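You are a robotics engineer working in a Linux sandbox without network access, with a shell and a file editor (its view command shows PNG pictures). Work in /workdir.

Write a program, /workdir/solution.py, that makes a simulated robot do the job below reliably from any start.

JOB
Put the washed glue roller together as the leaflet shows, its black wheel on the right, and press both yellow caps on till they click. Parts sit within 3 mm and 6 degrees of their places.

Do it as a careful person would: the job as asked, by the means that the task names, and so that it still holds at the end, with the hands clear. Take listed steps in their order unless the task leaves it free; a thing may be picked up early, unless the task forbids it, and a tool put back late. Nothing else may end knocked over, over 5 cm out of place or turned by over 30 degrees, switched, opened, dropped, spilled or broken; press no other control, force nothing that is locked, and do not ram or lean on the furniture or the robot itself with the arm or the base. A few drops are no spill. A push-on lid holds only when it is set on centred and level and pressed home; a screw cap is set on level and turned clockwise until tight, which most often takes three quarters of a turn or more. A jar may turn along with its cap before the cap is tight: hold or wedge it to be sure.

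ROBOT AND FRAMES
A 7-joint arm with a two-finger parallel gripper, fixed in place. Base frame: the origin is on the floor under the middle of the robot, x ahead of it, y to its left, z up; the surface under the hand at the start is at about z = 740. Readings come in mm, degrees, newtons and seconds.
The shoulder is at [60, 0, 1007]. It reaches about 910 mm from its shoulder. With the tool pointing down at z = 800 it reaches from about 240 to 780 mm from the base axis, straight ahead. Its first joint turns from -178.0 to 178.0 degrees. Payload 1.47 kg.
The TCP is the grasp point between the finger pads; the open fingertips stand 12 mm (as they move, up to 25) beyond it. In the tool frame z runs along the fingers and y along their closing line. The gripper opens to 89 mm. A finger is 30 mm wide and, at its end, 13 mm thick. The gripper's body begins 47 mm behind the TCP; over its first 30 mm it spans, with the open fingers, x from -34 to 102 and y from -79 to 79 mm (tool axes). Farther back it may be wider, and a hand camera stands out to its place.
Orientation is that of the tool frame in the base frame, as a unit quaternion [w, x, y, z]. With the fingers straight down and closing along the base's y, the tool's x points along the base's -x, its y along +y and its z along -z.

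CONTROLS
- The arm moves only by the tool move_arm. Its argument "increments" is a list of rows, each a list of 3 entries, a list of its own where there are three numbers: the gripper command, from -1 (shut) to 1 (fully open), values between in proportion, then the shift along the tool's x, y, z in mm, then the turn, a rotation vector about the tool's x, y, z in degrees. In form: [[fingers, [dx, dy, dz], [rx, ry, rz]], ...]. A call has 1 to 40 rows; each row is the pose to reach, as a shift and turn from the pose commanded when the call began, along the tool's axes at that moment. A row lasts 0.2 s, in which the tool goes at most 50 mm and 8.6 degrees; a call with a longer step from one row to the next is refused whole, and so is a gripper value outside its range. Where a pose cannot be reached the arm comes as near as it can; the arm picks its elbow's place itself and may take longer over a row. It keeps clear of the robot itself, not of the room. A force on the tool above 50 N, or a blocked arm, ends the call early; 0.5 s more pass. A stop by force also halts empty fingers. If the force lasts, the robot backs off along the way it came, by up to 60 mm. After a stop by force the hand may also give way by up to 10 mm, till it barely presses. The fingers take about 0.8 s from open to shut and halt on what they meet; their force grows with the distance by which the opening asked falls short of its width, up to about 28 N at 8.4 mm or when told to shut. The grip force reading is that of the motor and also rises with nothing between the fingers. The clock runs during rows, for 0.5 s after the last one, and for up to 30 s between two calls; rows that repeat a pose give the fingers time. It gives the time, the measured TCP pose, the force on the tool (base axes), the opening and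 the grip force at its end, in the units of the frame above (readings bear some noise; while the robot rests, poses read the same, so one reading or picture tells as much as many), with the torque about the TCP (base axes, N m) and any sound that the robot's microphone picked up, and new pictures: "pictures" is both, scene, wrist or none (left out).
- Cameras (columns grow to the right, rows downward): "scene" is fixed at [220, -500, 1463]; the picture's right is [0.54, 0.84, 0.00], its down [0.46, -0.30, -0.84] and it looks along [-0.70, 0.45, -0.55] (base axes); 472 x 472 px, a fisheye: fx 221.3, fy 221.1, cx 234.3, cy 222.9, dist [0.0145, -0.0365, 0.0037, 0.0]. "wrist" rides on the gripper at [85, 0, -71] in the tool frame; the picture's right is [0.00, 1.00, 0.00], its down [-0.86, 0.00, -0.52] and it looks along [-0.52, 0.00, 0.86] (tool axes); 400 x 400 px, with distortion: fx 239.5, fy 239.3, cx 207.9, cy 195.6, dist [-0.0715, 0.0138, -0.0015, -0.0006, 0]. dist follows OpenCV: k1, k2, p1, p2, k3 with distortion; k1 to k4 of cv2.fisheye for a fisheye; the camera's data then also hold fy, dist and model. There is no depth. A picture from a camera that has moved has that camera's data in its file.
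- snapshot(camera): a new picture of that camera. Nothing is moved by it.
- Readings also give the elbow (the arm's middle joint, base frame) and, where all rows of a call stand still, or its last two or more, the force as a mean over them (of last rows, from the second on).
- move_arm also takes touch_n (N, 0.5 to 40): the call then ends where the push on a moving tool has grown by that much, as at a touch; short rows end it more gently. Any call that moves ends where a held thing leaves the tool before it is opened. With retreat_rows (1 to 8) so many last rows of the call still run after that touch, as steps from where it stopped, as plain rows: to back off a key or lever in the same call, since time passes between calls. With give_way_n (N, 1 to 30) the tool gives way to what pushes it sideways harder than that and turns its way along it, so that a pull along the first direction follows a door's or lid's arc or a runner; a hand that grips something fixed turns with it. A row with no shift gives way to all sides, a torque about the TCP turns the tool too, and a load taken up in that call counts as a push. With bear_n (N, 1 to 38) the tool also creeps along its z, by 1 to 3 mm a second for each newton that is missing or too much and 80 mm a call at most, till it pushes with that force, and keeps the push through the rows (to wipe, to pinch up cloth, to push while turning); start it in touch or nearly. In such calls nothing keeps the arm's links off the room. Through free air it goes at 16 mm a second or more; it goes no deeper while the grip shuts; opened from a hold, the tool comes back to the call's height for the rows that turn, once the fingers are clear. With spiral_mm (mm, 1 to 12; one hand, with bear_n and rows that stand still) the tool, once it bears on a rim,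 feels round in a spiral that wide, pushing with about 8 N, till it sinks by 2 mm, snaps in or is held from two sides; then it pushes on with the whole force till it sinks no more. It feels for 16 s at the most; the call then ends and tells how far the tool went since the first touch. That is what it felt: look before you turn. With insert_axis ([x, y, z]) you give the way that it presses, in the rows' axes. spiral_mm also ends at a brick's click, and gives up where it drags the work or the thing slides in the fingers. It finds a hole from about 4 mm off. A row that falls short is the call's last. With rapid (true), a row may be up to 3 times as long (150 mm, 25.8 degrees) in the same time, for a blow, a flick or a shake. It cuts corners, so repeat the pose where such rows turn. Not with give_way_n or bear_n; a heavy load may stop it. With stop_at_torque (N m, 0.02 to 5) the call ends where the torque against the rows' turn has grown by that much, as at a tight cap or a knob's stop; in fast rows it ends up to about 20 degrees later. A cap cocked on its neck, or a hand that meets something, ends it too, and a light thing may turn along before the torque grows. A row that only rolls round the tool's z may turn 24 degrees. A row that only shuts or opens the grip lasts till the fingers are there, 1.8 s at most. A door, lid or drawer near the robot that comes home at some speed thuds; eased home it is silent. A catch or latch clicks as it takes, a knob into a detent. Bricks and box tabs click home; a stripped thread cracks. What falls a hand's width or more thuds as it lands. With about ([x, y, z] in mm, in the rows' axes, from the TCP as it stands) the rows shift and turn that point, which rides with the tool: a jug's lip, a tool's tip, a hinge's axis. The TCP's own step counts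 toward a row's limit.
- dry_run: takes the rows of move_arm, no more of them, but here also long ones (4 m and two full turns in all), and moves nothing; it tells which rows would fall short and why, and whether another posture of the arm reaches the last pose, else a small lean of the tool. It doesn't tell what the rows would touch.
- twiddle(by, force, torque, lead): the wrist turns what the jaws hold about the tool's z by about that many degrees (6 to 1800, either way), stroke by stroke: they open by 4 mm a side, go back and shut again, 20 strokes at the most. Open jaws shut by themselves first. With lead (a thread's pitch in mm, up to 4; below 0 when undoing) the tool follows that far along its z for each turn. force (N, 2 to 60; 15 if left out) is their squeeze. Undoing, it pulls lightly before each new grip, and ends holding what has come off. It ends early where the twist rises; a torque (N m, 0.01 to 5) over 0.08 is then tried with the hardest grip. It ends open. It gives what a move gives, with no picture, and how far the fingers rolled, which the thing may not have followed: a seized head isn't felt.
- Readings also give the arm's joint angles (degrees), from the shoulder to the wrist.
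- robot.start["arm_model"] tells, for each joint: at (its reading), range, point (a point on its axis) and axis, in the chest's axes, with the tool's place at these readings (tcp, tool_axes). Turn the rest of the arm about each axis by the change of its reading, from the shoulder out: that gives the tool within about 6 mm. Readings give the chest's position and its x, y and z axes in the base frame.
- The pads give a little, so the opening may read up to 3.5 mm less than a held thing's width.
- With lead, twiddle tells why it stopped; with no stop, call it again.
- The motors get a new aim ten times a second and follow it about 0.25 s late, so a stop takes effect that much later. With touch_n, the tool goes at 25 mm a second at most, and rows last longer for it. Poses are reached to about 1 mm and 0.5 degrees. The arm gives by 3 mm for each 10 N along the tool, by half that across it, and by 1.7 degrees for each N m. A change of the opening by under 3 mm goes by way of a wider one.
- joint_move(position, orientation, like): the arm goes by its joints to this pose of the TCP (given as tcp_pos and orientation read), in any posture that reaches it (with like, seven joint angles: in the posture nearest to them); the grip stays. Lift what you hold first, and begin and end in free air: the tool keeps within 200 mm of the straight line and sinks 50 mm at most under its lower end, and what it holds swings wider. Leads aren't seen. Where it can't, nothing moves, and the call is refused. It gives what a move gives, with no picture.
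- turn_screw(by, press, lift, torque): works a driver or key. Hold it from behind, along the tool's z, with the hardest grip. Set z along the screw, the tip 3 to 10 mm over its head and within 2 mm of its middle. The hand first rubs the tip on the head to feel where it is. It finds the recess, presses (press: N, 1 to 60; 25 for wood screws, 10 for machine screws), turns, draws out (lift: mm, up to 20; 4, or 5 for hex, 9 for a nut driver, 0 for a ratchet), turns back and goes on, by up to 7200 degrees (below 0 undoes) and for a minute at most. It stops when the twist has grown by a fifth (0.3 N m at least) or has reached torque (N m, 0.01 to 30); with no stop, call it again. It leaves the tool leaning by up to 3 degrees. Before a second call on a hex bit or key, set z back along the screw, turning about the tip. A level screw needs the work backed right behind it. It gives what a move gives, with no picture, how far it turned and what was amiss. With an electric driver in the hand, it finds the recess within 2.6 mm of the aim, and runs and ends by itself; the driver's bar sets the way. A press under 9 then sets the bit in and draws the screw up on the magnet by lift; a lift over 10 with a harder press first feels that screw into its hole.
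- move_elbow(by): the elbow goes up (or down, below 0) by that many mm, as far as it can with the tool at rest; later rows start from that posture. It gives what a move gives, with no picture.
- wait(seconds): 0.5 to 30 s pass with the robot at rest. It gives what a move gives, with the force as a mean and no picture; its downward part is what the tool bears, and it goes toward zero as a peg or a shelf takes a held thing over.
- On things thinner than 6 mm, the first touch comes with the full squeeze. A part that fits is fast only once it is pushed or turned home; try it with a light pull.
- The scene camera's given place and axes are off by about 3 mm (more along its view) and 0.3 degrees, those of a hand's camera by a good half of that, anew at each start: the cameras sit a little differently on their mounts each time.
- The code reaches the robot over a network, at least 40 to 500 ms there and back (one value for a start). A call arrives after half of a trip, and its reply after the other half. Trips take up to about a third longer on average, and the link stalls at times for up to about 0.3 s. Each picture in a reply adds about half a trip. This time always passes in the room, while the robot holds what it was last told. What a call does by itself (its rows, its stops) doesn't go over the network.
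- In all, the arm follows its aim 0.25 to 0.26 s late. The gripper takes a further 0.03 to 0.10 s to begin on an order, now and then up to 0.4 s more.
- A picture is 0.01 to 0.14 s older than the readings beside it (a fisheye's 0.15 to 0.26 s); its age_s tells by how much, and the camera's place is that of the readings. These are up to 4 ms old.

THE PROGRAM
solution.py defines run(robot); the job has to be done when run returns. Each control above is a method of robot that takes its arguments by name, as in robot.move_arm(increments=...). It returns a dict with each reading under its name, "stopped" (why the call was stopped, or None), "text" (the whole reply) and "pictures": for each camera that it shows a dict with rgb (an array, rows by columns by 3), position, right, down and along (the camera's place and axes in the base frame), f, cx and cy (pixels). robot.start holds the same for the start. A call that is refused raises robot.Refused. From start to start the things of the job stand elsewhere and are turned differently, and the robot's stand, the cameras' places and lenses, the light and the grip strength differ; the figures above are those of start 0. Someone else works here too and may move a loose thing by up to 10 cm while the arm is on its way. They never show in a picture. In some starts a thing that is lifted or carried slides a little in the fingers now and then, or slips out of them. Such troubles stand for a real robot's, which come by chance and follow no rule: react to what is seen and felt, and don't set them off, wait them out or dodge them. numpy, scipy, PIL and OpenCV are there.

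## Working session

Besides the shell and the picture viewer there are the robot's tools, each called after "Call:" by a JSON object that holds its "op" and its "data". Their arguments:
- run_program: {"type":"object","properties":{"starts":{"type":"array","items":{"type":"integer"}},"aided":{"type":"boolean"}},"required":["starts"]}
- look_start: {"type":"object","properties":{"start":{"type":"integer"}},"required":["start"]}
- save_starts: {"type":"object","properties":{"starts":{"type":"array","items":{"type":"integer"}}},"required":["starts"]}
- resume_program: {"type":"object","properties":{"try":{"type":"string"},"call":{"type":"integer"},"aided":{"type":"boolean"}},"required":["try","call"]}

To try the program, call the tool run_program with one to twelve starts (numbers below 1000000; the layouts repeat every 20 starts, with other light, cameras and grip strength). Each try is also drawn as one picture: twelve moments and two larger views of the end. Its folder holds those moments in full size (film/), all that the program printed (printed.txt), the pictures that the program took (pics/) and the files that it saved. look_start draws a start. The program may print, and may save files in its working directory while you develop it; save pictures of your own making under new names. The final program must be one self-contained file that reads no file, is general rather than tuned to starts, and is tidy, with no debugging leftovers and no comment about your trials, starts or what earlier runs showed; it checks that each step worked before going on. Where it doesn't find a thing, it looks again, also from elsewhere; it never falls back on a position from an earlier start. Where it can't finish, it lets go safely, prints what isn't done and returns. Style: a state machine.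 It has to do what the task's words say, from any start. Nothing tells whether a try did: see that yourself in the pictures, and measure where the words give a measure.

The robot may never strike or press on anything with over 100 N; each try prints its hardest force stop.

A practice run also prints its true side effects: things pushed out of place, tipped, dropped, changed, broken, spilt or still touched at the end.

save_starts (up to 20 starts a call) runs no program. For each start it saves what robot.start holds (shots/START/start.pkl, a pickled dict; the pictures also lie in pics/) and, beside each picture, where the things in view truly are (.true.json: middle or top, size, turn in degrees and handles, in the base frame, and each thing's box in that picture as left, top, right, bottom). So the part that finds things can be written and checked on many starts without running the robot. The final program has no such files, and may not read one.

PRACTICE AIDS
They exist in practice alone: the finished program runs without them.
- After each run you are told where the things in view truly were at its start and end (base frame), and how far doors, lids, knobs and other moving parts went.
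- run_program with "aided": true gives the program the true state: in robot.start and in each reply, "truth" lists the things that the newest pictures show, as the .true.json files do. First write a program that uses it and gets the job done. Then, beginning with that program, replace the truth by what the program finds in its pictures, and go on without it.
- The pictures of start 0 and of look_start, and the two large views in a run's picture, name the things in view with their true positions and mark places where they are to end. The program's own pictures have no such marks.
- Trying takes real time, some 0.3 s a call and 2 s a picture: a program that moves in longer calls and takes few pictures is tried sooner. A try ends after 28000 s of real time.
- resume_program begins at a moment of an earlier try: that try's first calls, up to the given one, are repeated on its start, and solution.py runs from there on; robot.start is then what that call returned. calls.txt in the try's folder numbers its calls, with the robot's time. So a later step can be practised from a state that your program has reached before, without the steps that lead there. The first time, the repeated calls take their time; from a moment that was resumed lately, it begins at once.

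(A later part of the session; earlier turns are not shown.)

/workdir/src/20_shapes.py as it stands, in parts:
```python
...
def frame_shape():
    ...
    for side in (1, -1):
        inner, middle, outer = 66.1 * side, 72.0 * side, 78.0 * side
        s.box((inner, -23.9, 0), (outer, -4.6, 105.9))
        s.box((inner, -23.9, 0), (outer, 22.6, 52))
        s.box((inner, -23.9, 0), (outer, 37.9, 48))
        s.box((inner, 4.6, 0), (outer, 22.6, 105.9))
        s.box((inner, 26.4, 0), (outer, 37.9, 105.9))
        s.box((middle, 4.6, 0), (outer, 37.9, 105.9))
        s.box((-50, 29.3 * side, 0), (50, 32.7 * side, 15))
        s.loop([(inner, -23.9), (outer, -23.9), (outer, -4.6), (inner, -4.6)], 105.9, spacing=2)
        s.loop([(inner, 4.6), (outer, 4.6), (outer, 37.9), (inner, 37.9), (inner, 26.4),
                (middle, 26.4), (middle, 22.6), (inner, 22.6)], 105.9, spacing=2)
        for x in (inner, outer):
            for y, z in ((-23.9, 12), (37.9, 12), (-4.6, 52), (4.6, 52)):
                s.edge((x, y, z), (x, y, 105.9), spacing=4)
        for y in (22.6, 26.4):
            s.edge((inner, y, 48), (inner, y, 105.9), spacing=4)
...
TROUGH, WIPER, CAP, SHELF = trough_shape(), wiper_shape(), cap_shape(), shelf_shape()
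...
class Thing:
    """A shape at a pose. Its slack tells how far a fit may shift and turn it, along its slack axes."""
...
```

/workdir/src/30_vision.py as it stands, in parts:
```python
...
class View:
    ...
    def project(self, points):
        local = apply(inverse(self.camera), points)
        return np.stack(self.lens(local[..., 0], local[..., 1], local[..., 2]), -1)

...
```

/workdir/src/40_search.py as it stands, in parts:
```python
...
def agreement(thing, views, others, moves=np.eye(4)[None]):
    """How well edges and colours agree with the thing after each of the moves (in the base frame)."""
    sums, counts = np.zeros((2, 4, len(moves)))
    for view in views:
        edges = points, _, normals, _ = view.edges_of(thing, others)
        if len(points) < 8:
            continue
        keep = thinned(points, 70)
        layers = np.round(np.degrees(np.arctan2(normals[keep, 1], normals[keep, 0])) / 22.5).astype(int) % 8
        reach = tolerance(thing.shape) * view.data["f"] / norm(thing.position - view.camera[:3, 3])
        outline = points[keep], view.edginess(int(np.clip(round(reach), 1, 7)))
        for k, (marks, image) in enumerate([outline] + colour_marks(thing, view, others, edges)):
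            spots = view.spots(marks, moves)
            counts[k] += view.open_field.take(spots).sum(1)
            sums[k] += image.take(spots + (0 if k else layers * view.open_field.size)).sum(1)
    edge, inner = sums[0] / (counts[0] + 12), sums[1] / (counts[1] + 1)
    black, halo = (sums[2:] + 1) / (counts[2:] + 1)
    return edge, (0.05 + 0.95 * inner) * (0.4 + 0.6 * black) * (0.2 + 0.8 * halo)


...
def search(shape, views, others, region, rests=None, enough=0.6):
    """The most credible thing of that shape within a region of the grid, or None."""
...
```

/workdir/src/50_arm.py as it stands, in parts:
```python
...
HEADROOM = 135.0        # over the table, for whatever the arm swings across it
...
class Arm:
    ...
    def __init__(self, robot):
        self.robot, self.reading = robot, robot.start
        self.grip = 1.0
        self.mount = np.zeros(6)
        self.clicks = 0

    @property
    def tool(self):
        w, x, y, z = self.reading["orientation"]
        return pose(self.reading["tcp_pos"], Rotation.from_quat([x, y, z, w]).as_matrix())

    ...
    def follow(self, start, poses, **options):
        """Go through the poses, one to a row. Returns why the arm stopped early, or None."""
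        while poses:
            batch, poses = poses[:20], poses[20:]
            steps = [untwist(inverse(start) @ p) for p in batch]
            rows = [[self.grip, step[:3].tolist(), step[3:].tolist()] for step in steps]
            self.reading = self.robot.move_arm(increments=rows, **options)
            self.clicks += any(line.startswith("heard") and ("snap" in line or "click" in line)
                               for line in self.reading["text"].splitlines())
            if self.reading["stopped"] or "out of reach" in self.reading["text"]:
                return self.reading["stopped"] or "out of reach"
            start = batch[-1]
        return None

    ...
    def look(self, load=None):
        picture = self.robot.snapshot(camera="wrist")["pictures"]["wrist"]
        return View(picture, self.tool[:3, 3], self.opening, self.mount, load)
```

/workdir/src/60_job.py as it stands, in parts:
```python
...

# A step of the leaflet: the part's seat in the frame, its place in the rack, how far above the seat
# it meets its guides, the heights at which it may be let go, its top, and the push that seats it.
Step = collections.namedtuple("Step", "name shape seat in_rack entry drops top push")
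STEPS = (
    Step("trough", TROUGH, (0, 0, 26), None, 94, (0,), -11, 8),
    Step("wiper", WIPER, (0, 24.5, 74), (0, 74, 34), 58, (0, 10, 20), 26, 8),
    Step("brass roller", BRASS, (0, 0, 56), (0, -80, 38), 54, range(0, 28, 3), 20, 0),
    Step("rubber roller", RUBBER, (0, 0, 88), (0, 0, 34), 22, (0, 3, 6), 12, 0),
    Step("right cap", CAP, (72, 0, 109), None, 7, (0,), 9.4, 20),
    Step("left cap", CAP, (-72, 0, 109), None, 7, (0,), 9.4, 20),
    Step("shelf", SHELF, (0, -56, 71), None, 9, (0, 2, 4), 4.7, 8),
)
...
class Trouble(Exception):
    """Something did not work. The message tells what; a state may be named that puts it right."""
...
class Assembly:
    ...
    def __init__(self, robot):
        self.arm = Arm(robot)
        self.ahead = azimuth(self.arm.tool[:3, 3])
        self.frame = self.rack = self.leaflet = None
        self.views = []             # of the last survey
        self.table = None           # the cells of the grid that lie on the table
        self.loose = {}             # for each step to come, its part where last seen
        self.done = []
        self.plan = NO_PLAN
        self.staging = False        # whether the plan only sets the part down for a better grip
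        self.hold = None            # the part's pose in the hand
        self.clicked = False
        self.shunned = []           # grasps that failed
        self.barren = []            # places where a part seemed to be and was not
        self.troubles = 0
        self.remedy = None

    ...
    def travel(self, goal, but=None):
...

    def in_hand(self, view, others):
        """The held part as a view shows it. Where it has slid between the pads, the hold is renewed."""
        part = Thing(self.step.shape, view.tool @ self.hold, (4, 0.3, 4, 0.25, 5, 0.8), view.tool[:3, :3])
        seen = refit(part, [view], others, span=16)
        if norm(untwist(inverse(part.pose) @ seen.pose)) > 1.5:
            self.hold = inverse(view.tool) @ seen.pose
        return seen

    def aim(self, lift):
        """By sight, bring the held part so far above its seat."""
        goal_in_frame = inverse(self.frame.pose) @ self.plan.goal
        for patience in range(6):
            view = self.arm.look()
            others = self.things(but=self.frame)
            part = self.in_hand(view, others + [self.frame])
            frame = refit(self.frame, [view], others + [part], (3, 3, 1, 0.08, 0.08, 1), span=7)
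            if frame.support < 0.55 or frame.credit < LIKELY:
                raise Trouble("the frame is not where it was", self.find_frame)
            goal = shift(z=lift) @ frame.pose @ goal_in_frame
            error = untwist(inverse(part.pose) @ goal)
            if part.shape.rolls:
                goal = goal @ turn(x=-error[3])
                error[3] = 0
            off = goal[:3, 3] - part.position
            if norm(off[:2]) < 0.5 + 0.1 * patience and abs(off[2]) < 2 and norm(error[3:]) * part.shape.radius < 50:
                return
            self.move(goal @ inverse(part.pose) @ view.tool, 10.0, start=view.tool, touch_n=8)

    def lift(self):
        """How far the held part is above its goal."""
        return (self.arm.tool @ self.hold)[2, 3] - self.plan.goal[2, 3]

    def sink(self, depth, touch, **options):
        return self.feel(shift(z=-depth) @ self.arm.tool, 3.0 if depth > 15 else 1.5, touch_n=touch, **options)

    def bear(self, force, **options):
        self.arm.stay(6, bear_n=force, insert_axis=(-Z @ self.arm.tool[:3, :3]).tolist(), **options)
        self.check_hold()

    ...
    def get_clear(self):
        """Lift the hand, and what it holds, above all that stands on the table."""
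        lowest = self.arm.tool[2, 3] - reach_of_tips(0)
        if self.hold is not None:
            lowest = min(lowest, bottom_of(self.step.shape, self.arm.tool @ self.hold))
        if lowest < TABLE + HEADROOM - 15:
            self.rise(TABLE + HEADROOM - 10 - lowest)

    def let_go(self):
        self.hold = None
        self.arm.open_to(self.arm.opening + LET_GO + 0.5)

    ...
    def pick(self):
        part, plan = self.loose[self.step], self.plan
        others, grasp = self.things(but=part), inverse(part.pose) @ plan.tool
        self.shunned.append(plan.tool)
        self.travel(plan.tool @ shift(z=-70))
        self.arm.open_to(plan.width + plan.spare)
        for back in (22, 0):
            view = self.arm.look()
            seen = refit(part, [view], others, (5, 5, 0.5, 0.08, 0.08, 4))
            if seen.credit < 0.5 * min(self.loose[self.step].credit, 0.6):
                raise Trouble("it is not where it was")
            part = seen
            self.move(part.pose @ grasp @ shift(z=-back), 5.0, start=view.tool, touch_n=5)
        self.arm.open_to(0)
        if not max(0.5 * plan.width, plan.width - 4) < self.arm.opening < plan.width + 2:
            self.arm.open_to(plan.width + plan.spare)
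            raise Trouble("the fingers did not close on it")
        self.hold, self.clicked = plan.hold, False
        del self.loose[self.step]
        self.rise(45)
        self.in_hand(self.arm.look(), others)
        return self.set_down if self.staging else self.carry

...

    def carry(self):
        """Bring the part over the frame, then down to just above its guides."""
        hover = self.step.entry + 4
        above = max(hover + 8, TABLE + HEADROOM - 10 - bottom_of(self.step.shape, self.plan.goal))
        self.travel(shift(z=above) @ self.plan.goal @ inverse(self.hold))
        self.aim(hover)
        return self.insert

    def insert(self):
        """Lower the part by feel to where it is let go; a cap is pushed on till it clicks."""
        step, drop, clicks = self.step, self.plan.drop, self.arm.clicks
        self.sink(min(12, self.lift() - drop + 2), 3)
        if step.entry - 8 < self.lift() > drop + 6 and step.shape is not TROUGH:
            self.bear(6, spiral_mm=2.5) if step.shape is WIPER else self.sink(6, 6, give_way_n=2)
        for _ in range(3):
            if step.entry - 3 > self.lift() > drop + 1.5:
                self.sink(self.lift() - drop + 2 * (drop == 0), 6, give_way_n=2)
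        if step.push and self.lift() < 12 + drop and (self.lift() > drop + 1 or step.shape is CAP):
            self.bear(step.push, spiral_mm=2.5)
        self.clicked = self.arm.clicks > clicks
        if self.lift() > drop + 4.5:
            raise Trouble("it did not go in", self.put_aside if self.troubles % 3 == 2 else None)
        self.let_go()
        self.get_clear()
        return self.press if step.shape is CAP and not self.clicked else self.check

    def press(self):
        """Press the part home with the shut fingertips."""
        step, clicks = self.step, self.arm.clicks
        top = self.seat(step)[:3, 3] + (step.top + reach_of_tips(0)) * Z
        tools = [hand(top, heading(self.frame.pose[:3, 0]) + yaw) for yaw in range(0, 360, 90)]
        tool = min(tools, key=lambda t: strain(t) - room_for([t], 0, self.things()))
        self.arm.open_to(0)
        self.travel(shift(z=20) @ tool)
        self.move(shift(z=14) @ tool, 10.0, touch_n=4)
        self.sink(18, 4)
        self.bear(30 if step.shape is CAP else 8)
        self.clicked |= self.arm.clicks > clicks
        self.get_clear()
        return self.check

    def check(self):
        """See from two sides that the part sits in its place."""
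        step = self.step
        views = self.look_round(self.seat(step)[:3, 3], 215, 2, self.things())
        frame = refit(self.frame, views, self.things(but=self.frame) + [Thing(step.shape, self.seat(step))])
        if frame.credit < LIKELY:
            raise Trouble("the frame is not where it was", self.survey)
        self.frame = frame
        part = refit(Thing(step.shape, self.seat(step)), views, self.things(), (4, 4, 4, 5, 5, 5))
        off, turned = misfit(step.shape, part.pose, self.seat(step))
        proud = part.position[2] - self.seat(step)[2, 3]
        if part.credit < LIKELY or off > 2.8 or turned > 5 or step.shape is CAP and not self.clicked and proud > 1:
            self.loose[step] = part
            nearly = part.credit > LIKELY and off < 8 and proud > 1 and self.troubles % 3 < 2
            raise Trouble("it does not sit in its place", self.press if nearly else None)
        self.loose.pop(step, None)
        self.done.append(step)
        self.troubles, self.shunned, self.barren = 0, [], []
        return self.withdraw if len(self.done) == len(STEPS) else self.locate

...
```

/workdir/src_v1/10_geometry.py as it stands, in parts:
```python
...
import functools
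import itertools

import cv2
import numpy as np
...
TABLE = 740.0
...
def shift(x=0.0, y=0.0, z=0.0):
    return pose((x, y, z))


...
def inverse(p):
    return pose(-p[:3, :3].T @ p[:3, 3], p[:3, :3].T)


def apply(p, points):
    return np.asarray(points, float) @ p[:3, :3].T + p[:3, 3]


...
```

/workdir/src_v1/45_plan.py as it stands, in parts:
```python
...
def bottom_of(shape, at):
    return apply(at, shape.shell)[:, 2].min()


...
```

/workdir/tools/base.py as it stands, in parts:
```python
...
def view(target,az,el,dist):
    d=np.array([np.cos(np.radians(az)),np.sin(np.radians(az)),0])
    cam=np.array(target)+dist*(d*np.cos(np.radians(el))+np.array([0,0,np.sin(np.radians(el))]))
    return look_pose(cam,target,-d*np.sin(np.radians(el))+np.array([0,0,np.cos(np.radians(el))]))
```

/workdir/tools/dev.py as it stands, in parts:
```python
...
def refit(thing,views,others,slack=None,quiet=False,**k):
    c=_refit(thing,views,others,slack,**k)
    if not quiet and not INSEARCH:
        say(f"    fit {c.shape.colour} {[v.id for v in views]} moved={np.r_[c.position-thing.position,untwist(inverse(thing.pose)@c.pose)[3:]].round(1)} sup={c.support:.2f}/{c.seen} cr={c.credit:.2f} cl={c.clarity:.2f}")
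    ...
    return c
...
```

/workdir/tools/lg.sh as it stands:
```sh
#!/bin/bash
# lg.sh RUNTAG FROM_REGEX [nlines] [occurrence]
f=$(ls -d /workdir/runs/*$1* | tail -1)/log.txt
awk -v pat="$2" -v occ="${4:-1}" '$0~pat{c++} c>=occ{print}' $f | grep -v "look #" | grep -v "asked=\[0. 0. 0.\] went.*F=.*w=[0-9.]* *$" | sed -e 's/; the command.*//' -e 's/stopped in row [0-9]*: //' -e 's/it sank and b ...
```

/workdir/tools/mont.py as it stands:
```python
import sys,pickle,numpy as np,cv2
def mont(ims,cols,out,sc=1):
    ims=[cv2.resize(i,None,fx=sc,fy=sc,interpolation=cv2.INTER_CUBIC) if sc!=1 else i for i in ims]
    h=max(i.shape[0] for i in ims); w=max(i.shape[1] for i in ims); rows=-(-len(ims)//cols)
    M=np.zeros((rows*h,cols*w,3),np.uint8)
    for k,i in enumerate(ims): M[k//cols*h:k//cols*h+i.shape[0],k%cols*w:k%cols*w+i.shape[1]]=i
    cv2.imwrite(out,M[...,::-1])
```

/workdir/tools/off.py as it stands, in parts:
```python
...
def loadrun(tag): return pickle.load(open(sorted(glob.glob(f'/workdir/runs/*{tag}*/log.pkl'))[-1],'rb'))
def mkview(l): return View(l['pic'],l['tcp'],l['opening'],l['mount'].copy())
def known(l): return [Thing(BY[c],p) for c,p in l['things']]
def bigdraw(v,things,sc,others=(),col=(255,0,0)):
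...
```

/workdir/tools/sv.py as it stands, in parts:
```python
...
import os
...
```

```bash
cd /workdir && cat > tools/t15.py <<'E'
exec(open('/workdir/tools/off.py').read())
L=loadrun('018_start4'); F=known(L[10])[0]; ims=[]
for i in (6,7,8,9):
    L[i]['mount']=L[10]['mount']; v=mkview(L[i]); f=refit(F,[v],[],(2,2,2,.1,.1,.5)); sc=5
    im=bigdraw(v,[f],sc,col=(0,255,0)).copy()
    for z,col in ((15,(255,255,0)),(20,(0,255,255))):
        for p in v.project(apply(f.pose,[(x,y*s,z) for x in (-50,-25,0,25,50) for y in (29.3,32.7) for s in (1,-1)])): cv2.circle(im,tuple(int(q) for q in (p+.5)*sc-.5),2,col,-1)
    c=v.project(apply(f.pose,[(0,0,15)]))[0]; x,y=np.clip((c*sc-(400,350)).astype(int),0,(2000-800,1775-700)); ims.append(np.clip(im[y:y+700,x:x+800]*1.5,0,255).astype(np.uint8))
mont(ims,2,'out/a.png',1)
E
python3 tools/t15.py; grep -h "heard" -r runs/018*/calls.txt | head -3; grep -ho "\(snap\|pop\|thud\|click\|clack\)[a-z, ]*" runs/018*/log.txt | sort | uniq -c
```

```text
      1 pop 
      1 snap 
      8 snap stopped in row 
```

View /workdir/out/a.png

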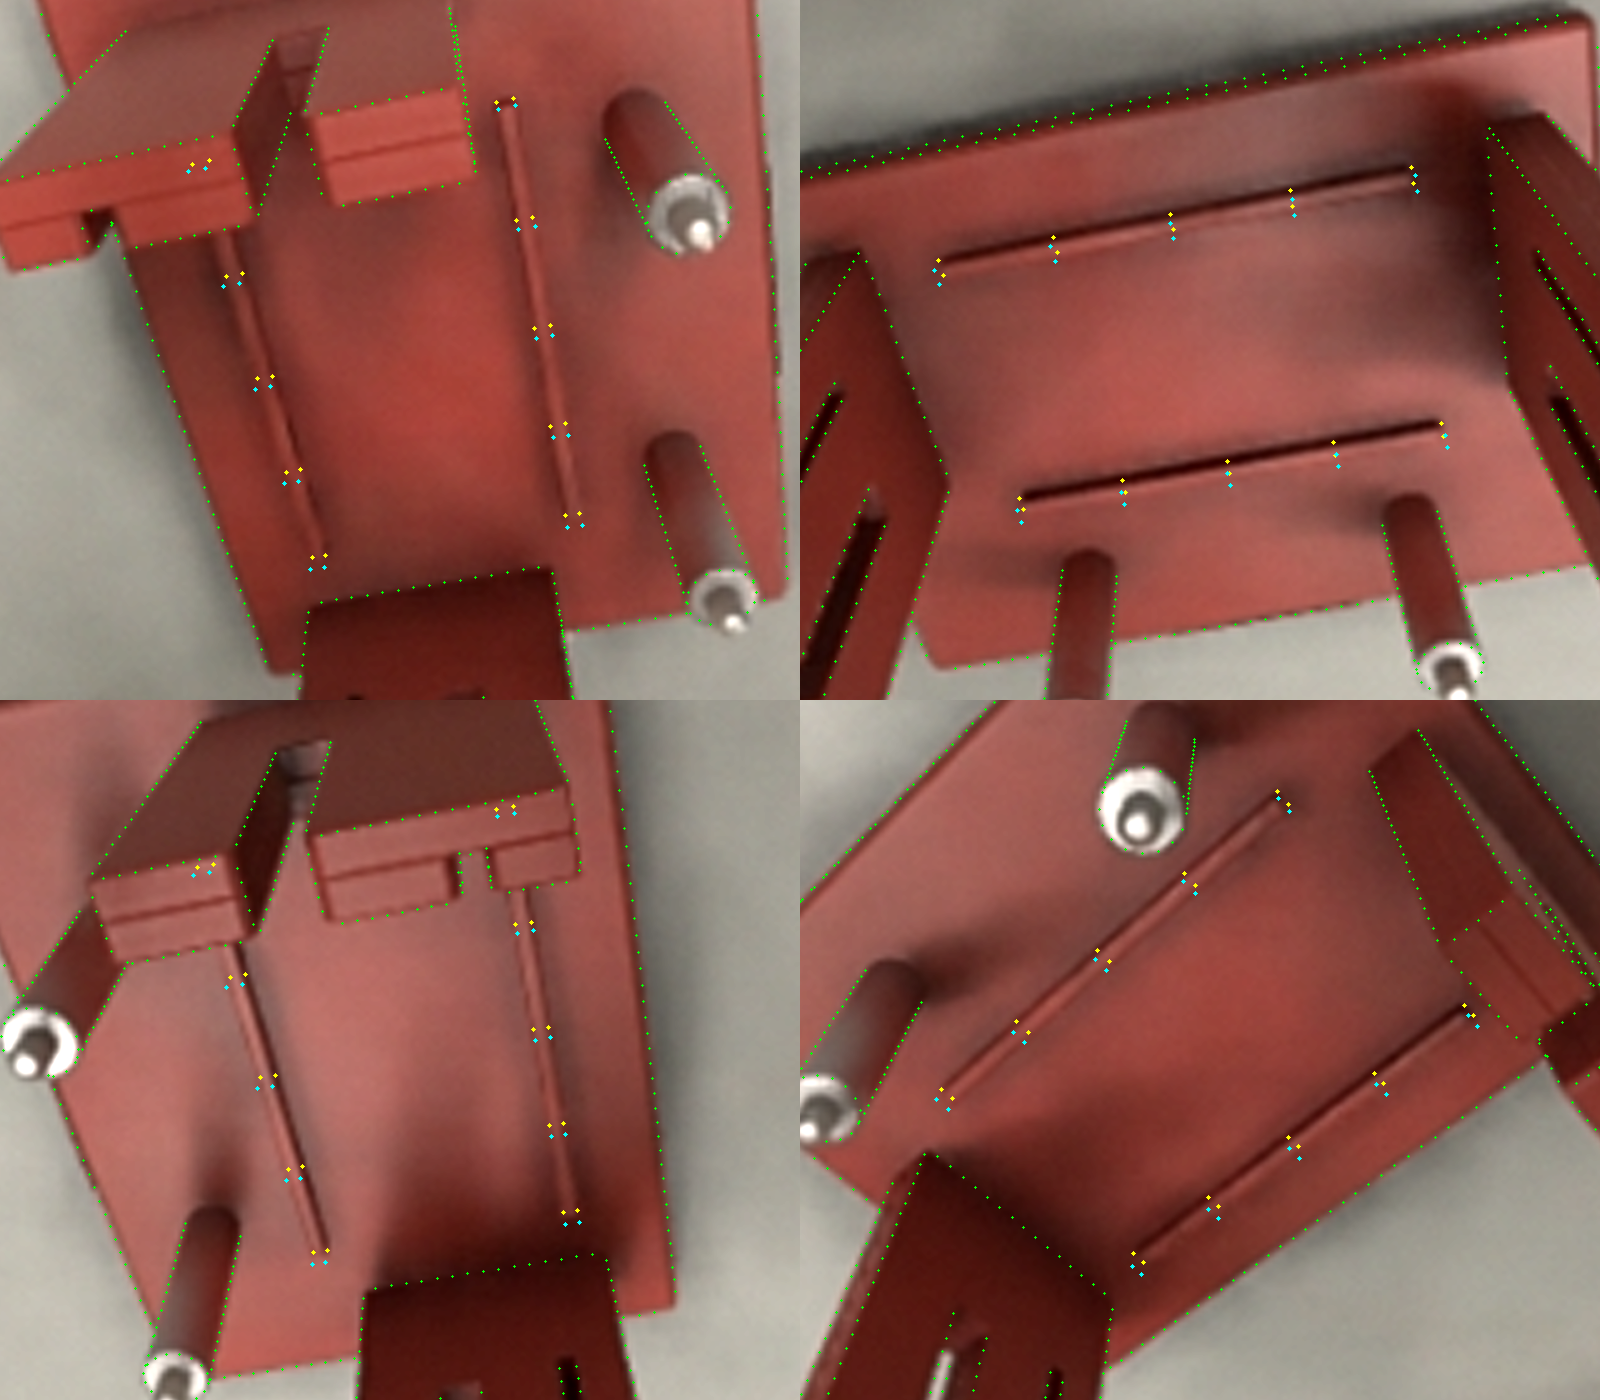

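```bash
cd /workdir && cat > tools/ed.py <<'E'
class F:
    def __init__(s,p): s.p='/workdir/'+p; s.s=open(s.p).read()
    def rep(s,a,b):
        assert a in s.s,a
        s.s=s.s.replace(a,b); s.save(); return s
    def save(s): open(s.p,'w').write(s.s)
    def method(s,name,new,ind='    '):
        import re
        a=s.s.index(f'\n{ind}def {name}(')+1
        m=re.search(r'\n\n+(?=%s\S)'%(' {0,4}' if ind else ''),s.s[a:]); b=a+m.start() if m else len(s.s.rstrip('\n'))
        s.s=s.s[:a]+new.strip('\n')+s.s[b:]; s.save(); return s
E
python3 - <<'E'
import sys; sys.path.insert(0,'tools'); from ed import F
F('src/20_shapes.py').rep("(50, 32.7 * side, 15))","(50, 32.7 * side, 18))")
F('src/40_search.py').rep("    black, halo = (sums[2:]","    if thing.shape.rolls:       # a barrel shines, and shows its colour less purely\n        inner = np.minimum(1.45 * inner, 1)\n    black, halo = (sums[2:]")
a=F('src/50_arm.py')
a.rep("        self.clicks = 0\n","        self.latched = False    # whether the last that was heard of a catch was its taking\n")
a.rep('''            self.clicks += any(line.startswith("heard") and ("snap" in line or "click" in line)
                               for line in self.reading["text"].splitlines())
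''','''            for sound in re.findall("snap|click|pop", str(self.reading.get("heard"))):
                self.latched = sound != "pop"
''')
F('src/10_geometry.py').rep("import itertools\n","import itertools\nimport re\n")
j=F('src/60_job.py')
j.rep('''how far above the seat
# it meets its guides, the heights at which it may be let go, its top, and the push that seats it.''','''the heights above the seat
# at which it meets its guides and at which it may be let go, its top, and the push that seats it.''')
j.rep("in_rack entry drops","in_rack gates drops").rep("None, 94, (0,)","None, (94, 6), (0,)").rep("34), 58, (0, 10, 20), 26, 8","34), (58,), (0, 10, 20), 26, 6").rep("38), 54,","38), (54,),").rep("34), 22,","34), (22,),").rep("None, 7,","None, (7.5,),").rep("None, 9,","None, (9,),")
j.rep("        self.clicked = False\n","")
j.rep("self.hold, self.clicked = plan.hold, False","self.hold, self.arm.latched = plan.hold, False")
j.rep("        self.in_hand(self.arm.look(), others)\n","        view = self.arm.look()\n        self.hold = inverse(view.tool) @ self.in_hand(view, others).pose\n")
j.method('in_hand','''
    def in_hand(self, view, others):
        """The held part as a view shows it. Where it has clearly slid between the pads, the hold is renewed."""
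        part = Thing(self.step.shape, view.tool @ self.hold, slack_axes=view.tool[:3, :3])
        kept = refit(part, [view], others, (0.6, 0.3, 0.6, 0.25, 0.5, 0.5), span=3)
        slid = refit(part, [view], others, (4, 0.3, 4, 0.25, 5, 0.8), span=18)
        if slid.clarity < 1.25 * kept.clarity:
            return kept
        self.hold = inverse(view.tool) @ slid.pose
        return slid
''')
j.method('carry','''
    def carry(self):
        """Bring the part over the frame."""
        above = max(self.step.gates[0] + 12, TABLE + HEADROOM - 10 - bottom_of(self.step.shape, self.plan.goal))
        self.travel(shift(z=above) @ self.plan.goal @ inverse(self.hold))
        return self.insert
''')
j.method('insert','''
    def insert(self):
        """Aim the part at its guides and lower it by feel; a cap is pushed on till it clicks."""
        step, drop = self.step, self.plan.drop
        for gate in step.gates:
            self.aim(gate + 4)
            self.sink(min(12, self.lift() - drop + 2), 3)
            if self.lift() > max(gate - 2.5, drop + 2):
                if step.push:
                    self.bear(step.push, spiral_mm=2.5)
                else:
                    self.sink(6, 6, give_way_n=2)
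        if step.shape is CAP and not self.arm.latched:
            self.bear(step.push)
        for _ in range(3):
            if drop + 2.5 < self.lift() < step.gates[-1] - 3 and step.shape is not CAP:
                self.sink(self.lift() - drop + 2 * (drop == 0), 6, give_way_n=2)
        if self.lift() > drop + 4.5:
            raise Trouble("it did not go in", self.put_aside if self.troubles % 3 == 2 else None)
        self.let_go()
        self.get_clear()
        return self.press if step.shape is CAP and not self.arm.latched else self.check
''')
j.rep("        step, clicks = self.step, self.arm.clicks\n","        step = self.step\n").rep("        self.clicked |= self.arm.clicks > clicks\n","").rep("not self.clicked and","not self.arm.latched and")
E
grep -n "clicked\|clicks\|\.entry" src/*.py; tools/mk.sh none
```

```text
src/60_job.py:387:        """Aim the part at its guides and lower it by feel; a cap is pushed on till it clicks."""
```

Call:
{"op": "run_program", "data": {"starts": [0,1,6,10,11,14], "aided": true}}

```text
start 0: the program ran to its end; ended at 574 s after 264 calls; force stops 0; side effects: none; picture: runs/019_start0/film.png
truly, at the start (base frame, mm): roller frame middle [237.0, 458.0, 793.0], turned -79.0 degrees; glue trough middle [17.0, 522.0, 754.0], turned -16.0 degrees; glue wiper middle [451.0, 324.0, 774.0], turned -45.0 degrees; brass roller middle [348.0, 208.0, 778.0], turned -45.0 degrees; rubber roller middle [399.0, 271.0, 774.0], turned -45.0 degrees; feed shelf middle [104.0, 681.0, 745.0], turned 80.0 degrees; bearing cap middle [209.0, 727.0, 750.0], turned -132.0 degrees; metal spacer middle [651.0, 73.0, 755.0], turned -45.0 degrees; letter o block middle [606.0, 28.0, 757.0], turned -45.0 degrees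; roller leaflet middle [485.0, 595.0, 873.0], turned -45.0 degrees; letter w block middle [561.0, -18.0, 757.0], turned -43.0 degrees
truly, at the end (base frame, mm): roller frame middle [237.0, 458.0, 793.0], turned -79.0 degrees; glue trough middle [251.0, 462.0, 766.0], turned -80.0 degrees; glue wiper middle [275.0, 466.0, 814.0], turned -79.0 degrees; brass roller middle [253.0, 452.0, 796.0], turned -79.0 degrees; rubber roller middle [251.0, 460.0, 828.0], turned 101.0 degrees; feed shelf middle [195.0, 450.0, 811.0], turned 101.0 degrees; bearing cap middle [264.0, 390.0, 849.0], turned 101.0 degrees; bearing cap middle [237.0, 532.0, 849.0], turned -79.0 degrees; roller leaflet middle [485.0, 595.0, 873.0], turned -45.0 degrees
wiper: it did not go in
The glue roller is put together.

start 1: the program ran to its end; ended at 961 s after 399 calls; force stops 0; side effects: none; picture: runs/019_start1/film.png
truly, at the start (base frame, mm): roller frame middle [416.0, 95.0, 793.0], turned -80.0 degrees; glue trough middle [335.0, 295.0, 754.0], turned -117.0 degrees; glue wiper middle [458.0, -143.0, 765.0], turned -79.0 degrees; brass roller middle [344.0, -149.0, 778.0], turned -90.0 degrees; rubber roller middle [424.0, -140.0, 774.0], turned -90.0 degrees; feed shelf middle [433.0, 305.0, 745.0], turned -90.0 degrees; bearing cap middle [492.0, 397.0, 750.0], turned 66.0 degrees; bearing cap middle [517.0, 327.0, 750.0], turned 44.0 degrees; letter o block middle [398.0, -459.0, 757.0], turned -90.0 degrees
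truly, at the end (base frame, mm): roller frame middle [416.0, 95.0, 793.0], turned -80.0 degrees; glue trough middle [429.0, 97.0, 766.0], turned 100.0 degrees; glue wiper middle [454.0, 102.0, 814.0], turned 100.0 degrees; brass roller middle [430.0, 89.0, 796.0], turned -80.0 degrees; rubber roller middle [429.0, 97.0, 828.0], turned 100.0 degrees; feed shelf middle [374.0, 88.0, 811.0], turned 101.0 degrees; bearing cap middle [442.0, 27.0, 849.0], turned -80.0 degrees; bearing cap middle [416.0, 169.0, 849.0], turned -80.0 degrees; roller leaflet middle [664.0, 199.0, 873.0], turned -93.0 degrees
wiper: it slipped out of the fingers
wiper: it slipped out of the fingers
wiper: the hand met something on its way
wiper: the fingers did not close on it
wiper: the fingers did not close on it
right cap: it is not where it was
The glue roller is put together.

start 6: the program ran to its end; ended at 305 s after 105 calls; force stops 0; side effects: none; picture: runs/019_start6/film.png
truly, at the start (base frame, mm): roller frame middle [522.0, 122.0, 793.0], turned -2.0 degrees; glue trough middle [471.0, 378.0, 754.0], turned -77.0 degrees; glue wiper middle [606.0, -87.0, 774.0], turned -92.0 degrees; brass roller middle [494.0, -99.0, 778.0], turned -90.0 degrees; rubber roller middle [574.0, -90.0, 774.0], turned -90.0 degrees; feed shelf middle [604.0, 416.0, 745.0], turned -102.0 degrees; bearing cap middle [755.0, 434.0, 750.0], turned -49.0 degrees; bearing cap middle [571.0, 254.0, 750.0], turned 128.0 degrees; letter w block middle [484.0, -409.0, 757.0], turned -88.0 degrees; letter o block middle [548.0, -409.0, 757.0], turned -90.0 degrees; metal spacer middle [612.0, -409.0, 755.0], turned -90.0 degrees; letter e block middle [484.0, -465.0,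 757.0], turned -87.0 degrees; letter a block middle [548.0, -465.0, 757.0], turned -90.0 degrees
truly, at the end (base frame, mm): roller frame middle [522.0, 122.0, 793.0], turned -2.0 degrees; glue trough middle [725.0, -8.0, 754.0], turned -82.0 degrees; glue wiper middle [606.0, -87.0, 774.0], turned -92.0 degrees; brass roller middle [494.0, -99.0, 778.0], turned -90.0 degrees; rubber roller middle [574.0, -90.0, 774.0], turned -90.0 degrees; feed shelf middle [604.0, 416.0, 745.0], turned -102.0 degrees; bearing cap middle [755.0, 434.0, 750.0], turned -49.0 degrees; bearing cap middle [571.0, 254.0, 750.0], turned 128.0 degrees; roller leaflet middle [858.0, 89.0, 873.0], turned -83.0 degrees
trough: it slipped out of the fingers
trough: it is not where it was
trough: the frame is not where it was
trough: the frame is not where it was
trough: it slipped out of the fingers
trough: the fingers did not close on it
Not done: trough, wiper, brass roller, rubber roller, right cap, left cap, shelf

start 10: the program ran to its end; ended at 508 s after 279 calls; force stops 0; side effects: none; picture: runs/019_start10/film.png
truly, at the start (base frame, mm): roller frame middle [285.0, 324.0, 793.0], turned 158.0 degrees; glue trough middle [92.0, 450.0, 754.0], turned 113.0 degrees; glue wiper middle [557.0, 218.0, 774.0], turned -45.0 degrees; brass roller middle [454.0, 102.0, 778.0], turned -45.0 degrees; rubber roller middle [505.0, 165.0, 774.0], turned -45.0 degrees; feed shelf middle [174.0, 556.0, 745.0], turned -161.0 degrees; bearing cap middle [317.0, 711.0, 750.0], turned -81.0 degrees; bearing cap middle [314.0, 504.0, 750.0], turned 27.0 degrees
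truly, at the end (base frame, mm): roller frame middle [285.0, 324.0, 793.0], turned 158.0 degrees; glue trough middle [281.0, 311.0, 766.0], turned -22.0 degrees; glue wiper middle [271.0, 289.0, 814.0], turned -22.0 degrees; brass roller middle [271.0, 316.0, 796.0], turned 158.0 degrees; rubber roller middle [280.0, 311.0, 828.0], turned 158.0 degrees; feed shelf middle [301.0, 363.0, 811.0], turned 158.0 degrees; bearing cap middle [213.0, 338.0, 849.0], turned 159.0 degrees; bearing cap middle [347.0, 285.0, 849.0], turned -22.0 degrees; roller leaflet middle [513.0, 536.0, 873.0], turned -48.0 degrees
brass roller: it did not go in
The glue roller is put together.

start 11: the program ran to its end; ended at 706 s after 392 calls; force stops 0; side effects: none; picture: runs/019_start11/film.png
truly, at the start (base frame, mm): roller frame middle [359.0, 425.0, 793.0], turned 41.0 degrees; glue trough middle [177.0, 544.0, 754.0], turned -61.0 degrees; glue wiper middle [578.0, 308.0, 774.0], turned -48.0 degrees; brass roller middle [490.0, 208.0, 778.0], turned -45.0 degrees; rubber roller middle [540.0, 271.0, 774.0], turned -45.0 degrees; feed shelf middle [238.0, 670.0, 745.0], turned -115.0 degrees; bearing cap middle [384.0, 738.0, 750.0], turned -120.0 degrees; bearing cap middle [315.0, 557.0, 750.0], turned -127.0 degrees
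truly, at the end (base frame, mm): roller frame middle [359.0, 425.0, 793.0], turned 41.0 degrees; glue trough middle [351.0, 436.0, 766.0], turned -139.0 degrees; glue wiper middle [333.0, 454.0, 814.0], turned 41.0 degrees; brass roller middle [357.0, 441.0, 796.0], turned 41.0 degrees; rubber roller middle [350.0, 434.0, 828.0], turned 41.0 degrees; feed shelf middle [387.0, 393.0, 811.0], turned -139.0 degrees; bearing cap middle [404.0, 483.0, 849.0], turned -139.0 degrees; bearing cap middle [296.0, 388.0, 849.0], turned -139.0 degrees; roller leaflet middle [607.0, 590.0, 873.0], turned -40.0 degrees
right cap: the fingers did not close on it
right cap: the fingers did not close on it
right cap: the fingers did not close on it
right cap: the fingers did not close on it
right cap: the fingers did not close on it
The glue roller is put together.

start 14: the program ran to its end; ended at 680 s after 378 calls; force stops 0; side effects: none; picture: runs/019_start14/film.png
truly, at the start (base frame, mm): roller frame middle [343.0, 376.0, 793.0], turned 146.0 degrees; glue trough middle [274.0, 581.0, 754.0], turned -44.0 degrees; glue wiper middle [593.0, 324.0, 774.0], turned -45.0 degrees; brass roller middle [490.0, 208.0, 778.0], turned -45.0 degrees; rubber roller middle [540.0, 271.0, 774.0], turned -45.0 degrees; feed shelf middle [404.0, 581.0, 745.0], turned -38.0 degrees; bearing cap middle [267.0, 709.0, 750.0], turned 104.0 degrees; bearing cap middle [347.0, 662.0, 750.0], turned -57.0 degrees
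truly, at the end (base frame, mm): roller frame middle [343.0, 376.0, 793.0], turned 146.0 degrees; glue trough middle [336.0, 364.0, 766.0], turned 146.0 degrees; glue wiper middle [322.0, 345.0, 814.0], turned -34.0 degrees; brass roller middle [328.0, 369.0, 796.0], turned 146.0 degrees; rubber roller middle [337.0, 365.0, 828.0], turned -34.0 degrees; feed shelf middle [367.0, 411.0, 811.0], turned -34.0 degrees; bearing cap middle [276.0, 405.0, 849.0], turned 146.0 degrees; bearing cap middle [395.0, 325.0, 849.0], turned -34.0 degrees; roller leaflet middle [522.0, 688.0, 873.0], turned -45.0 degrees
wiper: it did not go in
rubber roller: it did not go in
rubber roller: it did not go in
rubber roller: it did not go in
rubber roller: it did not go in
left cap: it is not where it was
The glue roller is put together.
```

```bash
cd /workdir; tools/lg.sh 019_start6 "== locate" 100 | grep -v "fit red.*sup=0.[89]" | cut -c1-150
```

```text
== locate [trough] t=44.8 cpu=25
 fit grey [9, 10] moved=[-0.6 -1.5 0.2 0. 0. -0.] sup=0.88/530 cr=0.79 cl=0.49
 fit grey [9, 10] moved=[0.2 -0. 0.7 -0. 0.3 0.1] sup=0.91/530 cr=0.82 cl=0.51
== choose_grasp [trough] t=66.9 cpu=26
 plan w=56+20 lean=12/12 drop=0 cost=1.3 staging=False at=[471. 375. 778.]
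== pick [trough] t=66.9 cpu=27
 fit grey [11] moved=[-0.6 1.8 0.7 -0. 0. 0.] sup=0.99/232 cr=0.91 cl=0.57
 mv t=76.1 {touch_n: 5} asked=[-2.8 10.3 -46.8] went=[-2.7 11.5 -47.] F=[-0.5, -0.5, 0.1] w=76.2 
 fit grey [12] moved=[0.7 -0.6 0.3 0. 0. 0.] sup=0.88/242 cr=0.82 cl=0.47
 mv t=78.4 {touch_n: 5} asked=[-0.6 3. -21.] went=[1.2 3.8 -20.5] F=[0.3, 0.6, -0.5] w=76.2 
 mv t=82.6 {give_way_n: 3, touch_n: 20} asked=[0. -0. 45.] went=[-0.9 -1.1 44.7] F=[0.3, 0.5, -0.1] w=56.3 lift=33.3 
 fit grey [13] moved=[-0.3 0. -0.2 -0. -0.1 0.] sup=0.83/168 cr=0.73 cl=0.37
 fit grey [13] moved=[-0.4 0.2 -0.5 -0. -0.3 0.1] sup=0.84/168 cr=0.74 cl=0.37
== carry [trough] t=82.6 cpu=28
 mv t=85.1 {} asked=[0. 0. 89.4] went=[-0.9 2.3 89.5] F=[0.2, -0.9, 1.7] w=0.1 lift=122.5 the held thing left the tool
!! Trouble(it slipped out of the fingers)
== recover [trough] t=85.1 cpu=29
== locate [trough] t=85.1 cpu=29
 fit grey [14, 15] moved=[-7.2 -0.8 0. -0. -0. -0.4] sup=0.28/530 cr=0.17 cl=0.13
 search grey -> [489.6 374.8 754.2] [-0. 0. 117.] sup=0.98 cr=0.86 8s
 fit grey [14, 15] moved=[0.1 0.2 0.7 -3.9 0.3 0.] sup=0.90/502 cr=0.79 cl=0.48
== choose_grasp [trough] t=94.0 cpu=38
 plan w=56+20 lean=12/12 drop=0 cost=1.3 staging=False at=[490. 373. 778.]
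== pick [trough] t=94.0 cpu=39
 fit grey [16] moved=[4.5 2.1 0. 0. -0. -2.1] sup=0.03/232 cr=0.02 cl=0.05
!! Trouble(it is not where it was)
== recover [trough] t=108.0 cpu=39
 mv t=111.2 {give_way_n: 3, touch_n: 20} asked=[0. 0. 45.3] went=[1.1 0.4 46.7] F=[0.4, 0.5, -0.6] w=76.1 
== locate [trough] t=111.2 cpu=39
 fit grey [17, 18] moved=[-4.9 -4.2 0. -0. -0. 0.1] sup=0.04/502 cr=0.04 cl=0.05
 search grey -> [484.4 437.9 754.] [-0. -0. 117.] sup=0.56 cr=0.47 4s
 fit grey [17, 18] moved=[-0.9 1.9 0.1 -0. -0. -0.] sup=0.58/512 cr=0.51 cl=0.32
 misfit 2.1 mm 0.0 deg [-0.9 1.9 0.1]
== choose_grasp [trough] t=119.9 cpu=44
 plan w=56+20 lean=12/12 drop=0 cost=1.3 staging=False at=[484. 438. 778.]
== pick [trough] t=119.9 cpu=45
 fit grey [19] moved=[2.6 -5.7 0.3 -0. 0. -0.1] sup=0.57/232 cr=0.48 cl=0.32
 mv t=133.0 {touch_n: 5} asked=[-2.6 5. -46.6] went=[-1.8 7.1 -47.1] F=[-0.4, -0.5, -0.6] w=75.8 
 fit grey [20] moved=[-2.5 5.9 -0.3 -0. -0. 0.2] sup=0.55/232 cr=0.49 cl=0.31
 mv t=135.3 {touch_n: 5} asked=[-5.3 7.5 -20.2] went=[-5.6 7.4 -19.6] F=[0.6, -0.1, 0.0] w=75.8 
 mv t=139.7 {give_way_n: 3, touch_n: 20} asked=[0. -0. 45.] went=[0. -0.3 45.7] F=[-0.9, 0.1, -0.6] w=56.0 lift=34.7 
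 fit grey [21] moved=[-0.3 -0.1 -0.8 -0. 0.1 -0.1] sup=0.46/168 cr=0.38 cl=0.23
 fit grey [21] moved=[-0.7 0.8 -1.4 -0. -0.5 -0.1] sup=0.46/176 cr=0.40 cl=0.24
== carry [trough] t=139.7 cpu=47
== insert [trough] t=146.8 cpu=47
 fit grey [22] moved=[-0.1 -0.1 -0.2 0. -0.1 -0.1] sup=0.48/170 cr=0.29 cl=0.29
 fit grey [22] moved=[1.3 -0.1 -0.2 -0. -0.5 0.] sup=0.46/174 cr=0.30 cl=0.28
 fit red [22] moved=[-0.7 -1. -0.1 -0. 0. 0.7] sup=0.59/158 cr=0.21 cl=0.28
 mv t=148.9 {touch_n: 8} asked=[-0.4 1.1 -13.] went=[0. 1.8 -13.] F=[0.8, 0.8, -0.8] w=56.0 lift=98.4 
 fit grey [23] moved=[-0.1 -0.1 -0.2 0. -0.1 -0.1] sup=0.49/170 cr=0.31 cl=0.29
 fit grey [23] moved=[1.3 -0.2 -0.3 0. -0.4 -0.1] sup=0.48/176 cr=0.31 cl=0.29
 fit red [23] moved=[0.4 -0.8 -0.3 0. 0. 0.] sup=0.48/188 cr=0.14 cl=0.27
!! Trouble(the frame is not where it was)
== recover [trough] t=148.9 cpu=48
 mv t=151.3 {give_way_n: 3, touch_n: 20} asked=[0. 0. 14.1] went=[-0.1 1. 14.8] F=[0.0, -0.2, -0.1] w=56.0 lift=113.2 
== find_frame [trough] t=151.3 cpu=48
 search red -> [522.3 135.7 740.1] [0. 0. -2.] sup=0.96 cr=0.73 31s
== carry [trough] t=162.9 cpu=81
== insert [trough] t=197.5 cpu=81
 fit grey [27] moved=[-0.1 0.3 -0.7 -0.2 0.1 0.9] sup=0.26/172 cr=0.17 cl=0.16
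 fit grey [27] moved=[-0.3 -0.1 -5.1 0. 3.3 0.] sup=0.48/164 cr=0.33 cl=0.30
 HOLD [-0.3 -0.1 -5.1 0. 3.3 0.] cl=0.30
 fit red [27] moved=[-0. 0.6 -0.2 0. -0. 0.6] sup=0.59/205 cr=0.17 cl=0.30
!! Trouble(the frame is not where it was)
== recover [trough] t=197.5 cpu=81
 mv t=199.6 {give_way_n: 3, touch_n: 20} asked=[0. 0. 9.7] went=[0.8 0.1 11.] F=[0.4, -0.7, -0.7] w=56.0 lift=117.5 
== find_frame [trough] t=199.6 cpu=81
 mv t=208.1 {} asked=[82.2 88.9 0.2] went=[81.2 89.7 0.5] F=[-0.1, -0.4, 1.0] w=0.0 lift=156.4 the held thing left the tool
!! Trouble(it slipped out of the fingers)
== recover [trough] t=208.1 cpu=82
== locate [trough] t=208.1 cpu=82
 fit grey [29, 30] moved=[-6.8 6.7 -0. -0. 0. -3.] sup=0.14/362 cr=0.09 cl=0.09
 search grey -> [565.3 194.7 767.6] [90. -2. -2.] sup=0.45 cr=0.29 26s
 fit grey [29, 30] moved=[2.1 2.4 -3.1 5.7 0.7 0.7] sup=0.57/210 cr=0.43 cl=0.25
 misfit 4.4 mm 5.8 deg [2.1 2.4 -3.1]
 fit grey [29, 30, 31, 32] moved=[-6.6 7.8 0. 0. 0. -1.7] sup=0.13/775 cr=0.08 cl=0.07
 search grey -> [622.6 84.2 767.7] [68. -71. -71.] sup=0.42 cr=0.27 32s
 fit grey [29, 30, 31, 32] moved=[1.6 1. -10.4 3.2 0.5 -5.6] sup=0.49/549 cr=0.36 cl=0.33
 misfit 10.6 mm 6.5 deg [1.6 1. -10.4]
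== choose_grasp [trough] t=252.8 cpu=143
 plan w=28+20 lean=18/12 drop=0 cost=33.1 staging=True at=[622. 80. 795.]
== pick [trough] t=252.8 cpu=143
 fit grey [33] moved=[2.9 0.3 -0. 0. -0.5 0.] sup=0.44/124 cr=0.24 cl=0.25
 mv t=293.0 {touch_n: 5} asked=[3.9 11.6 -45.2] went=[1.1 8.3 -44.1] F=[0.3, 0.3, 0.0] w=48.1 
 fit grey [34] moved=[0.7 0.1 -0. 0. -0.2 0.] sup=0.36/124 cr=0.19 cl=0.16
 mv t=295.2 {touch_n: 5} asked=[3.9 10.7 -21.6] went=[6.2 12.1 -21.3] F=[0.5, -0.3, 0.3] w=48.1 
!! Trouble(the fingers did not close on it)
== give_up [trough] t=298.4 cpu=144
 mv t=303.0 {give_way_n: 3, touch_n: 20} asked=[-0. 0. 94.6] went=[-0.5 -0.8 96.1] F=[-1.1, -0.1, 0.5] w=48.0 
== withdraw [trough] t=303.0 cpu=144
```

```bash
cd /workdir && python3 tools/sv.py 019_start6 "[17,18,19,21,22,29,30,31]" 4 1.15
```

```text
(no output)
```

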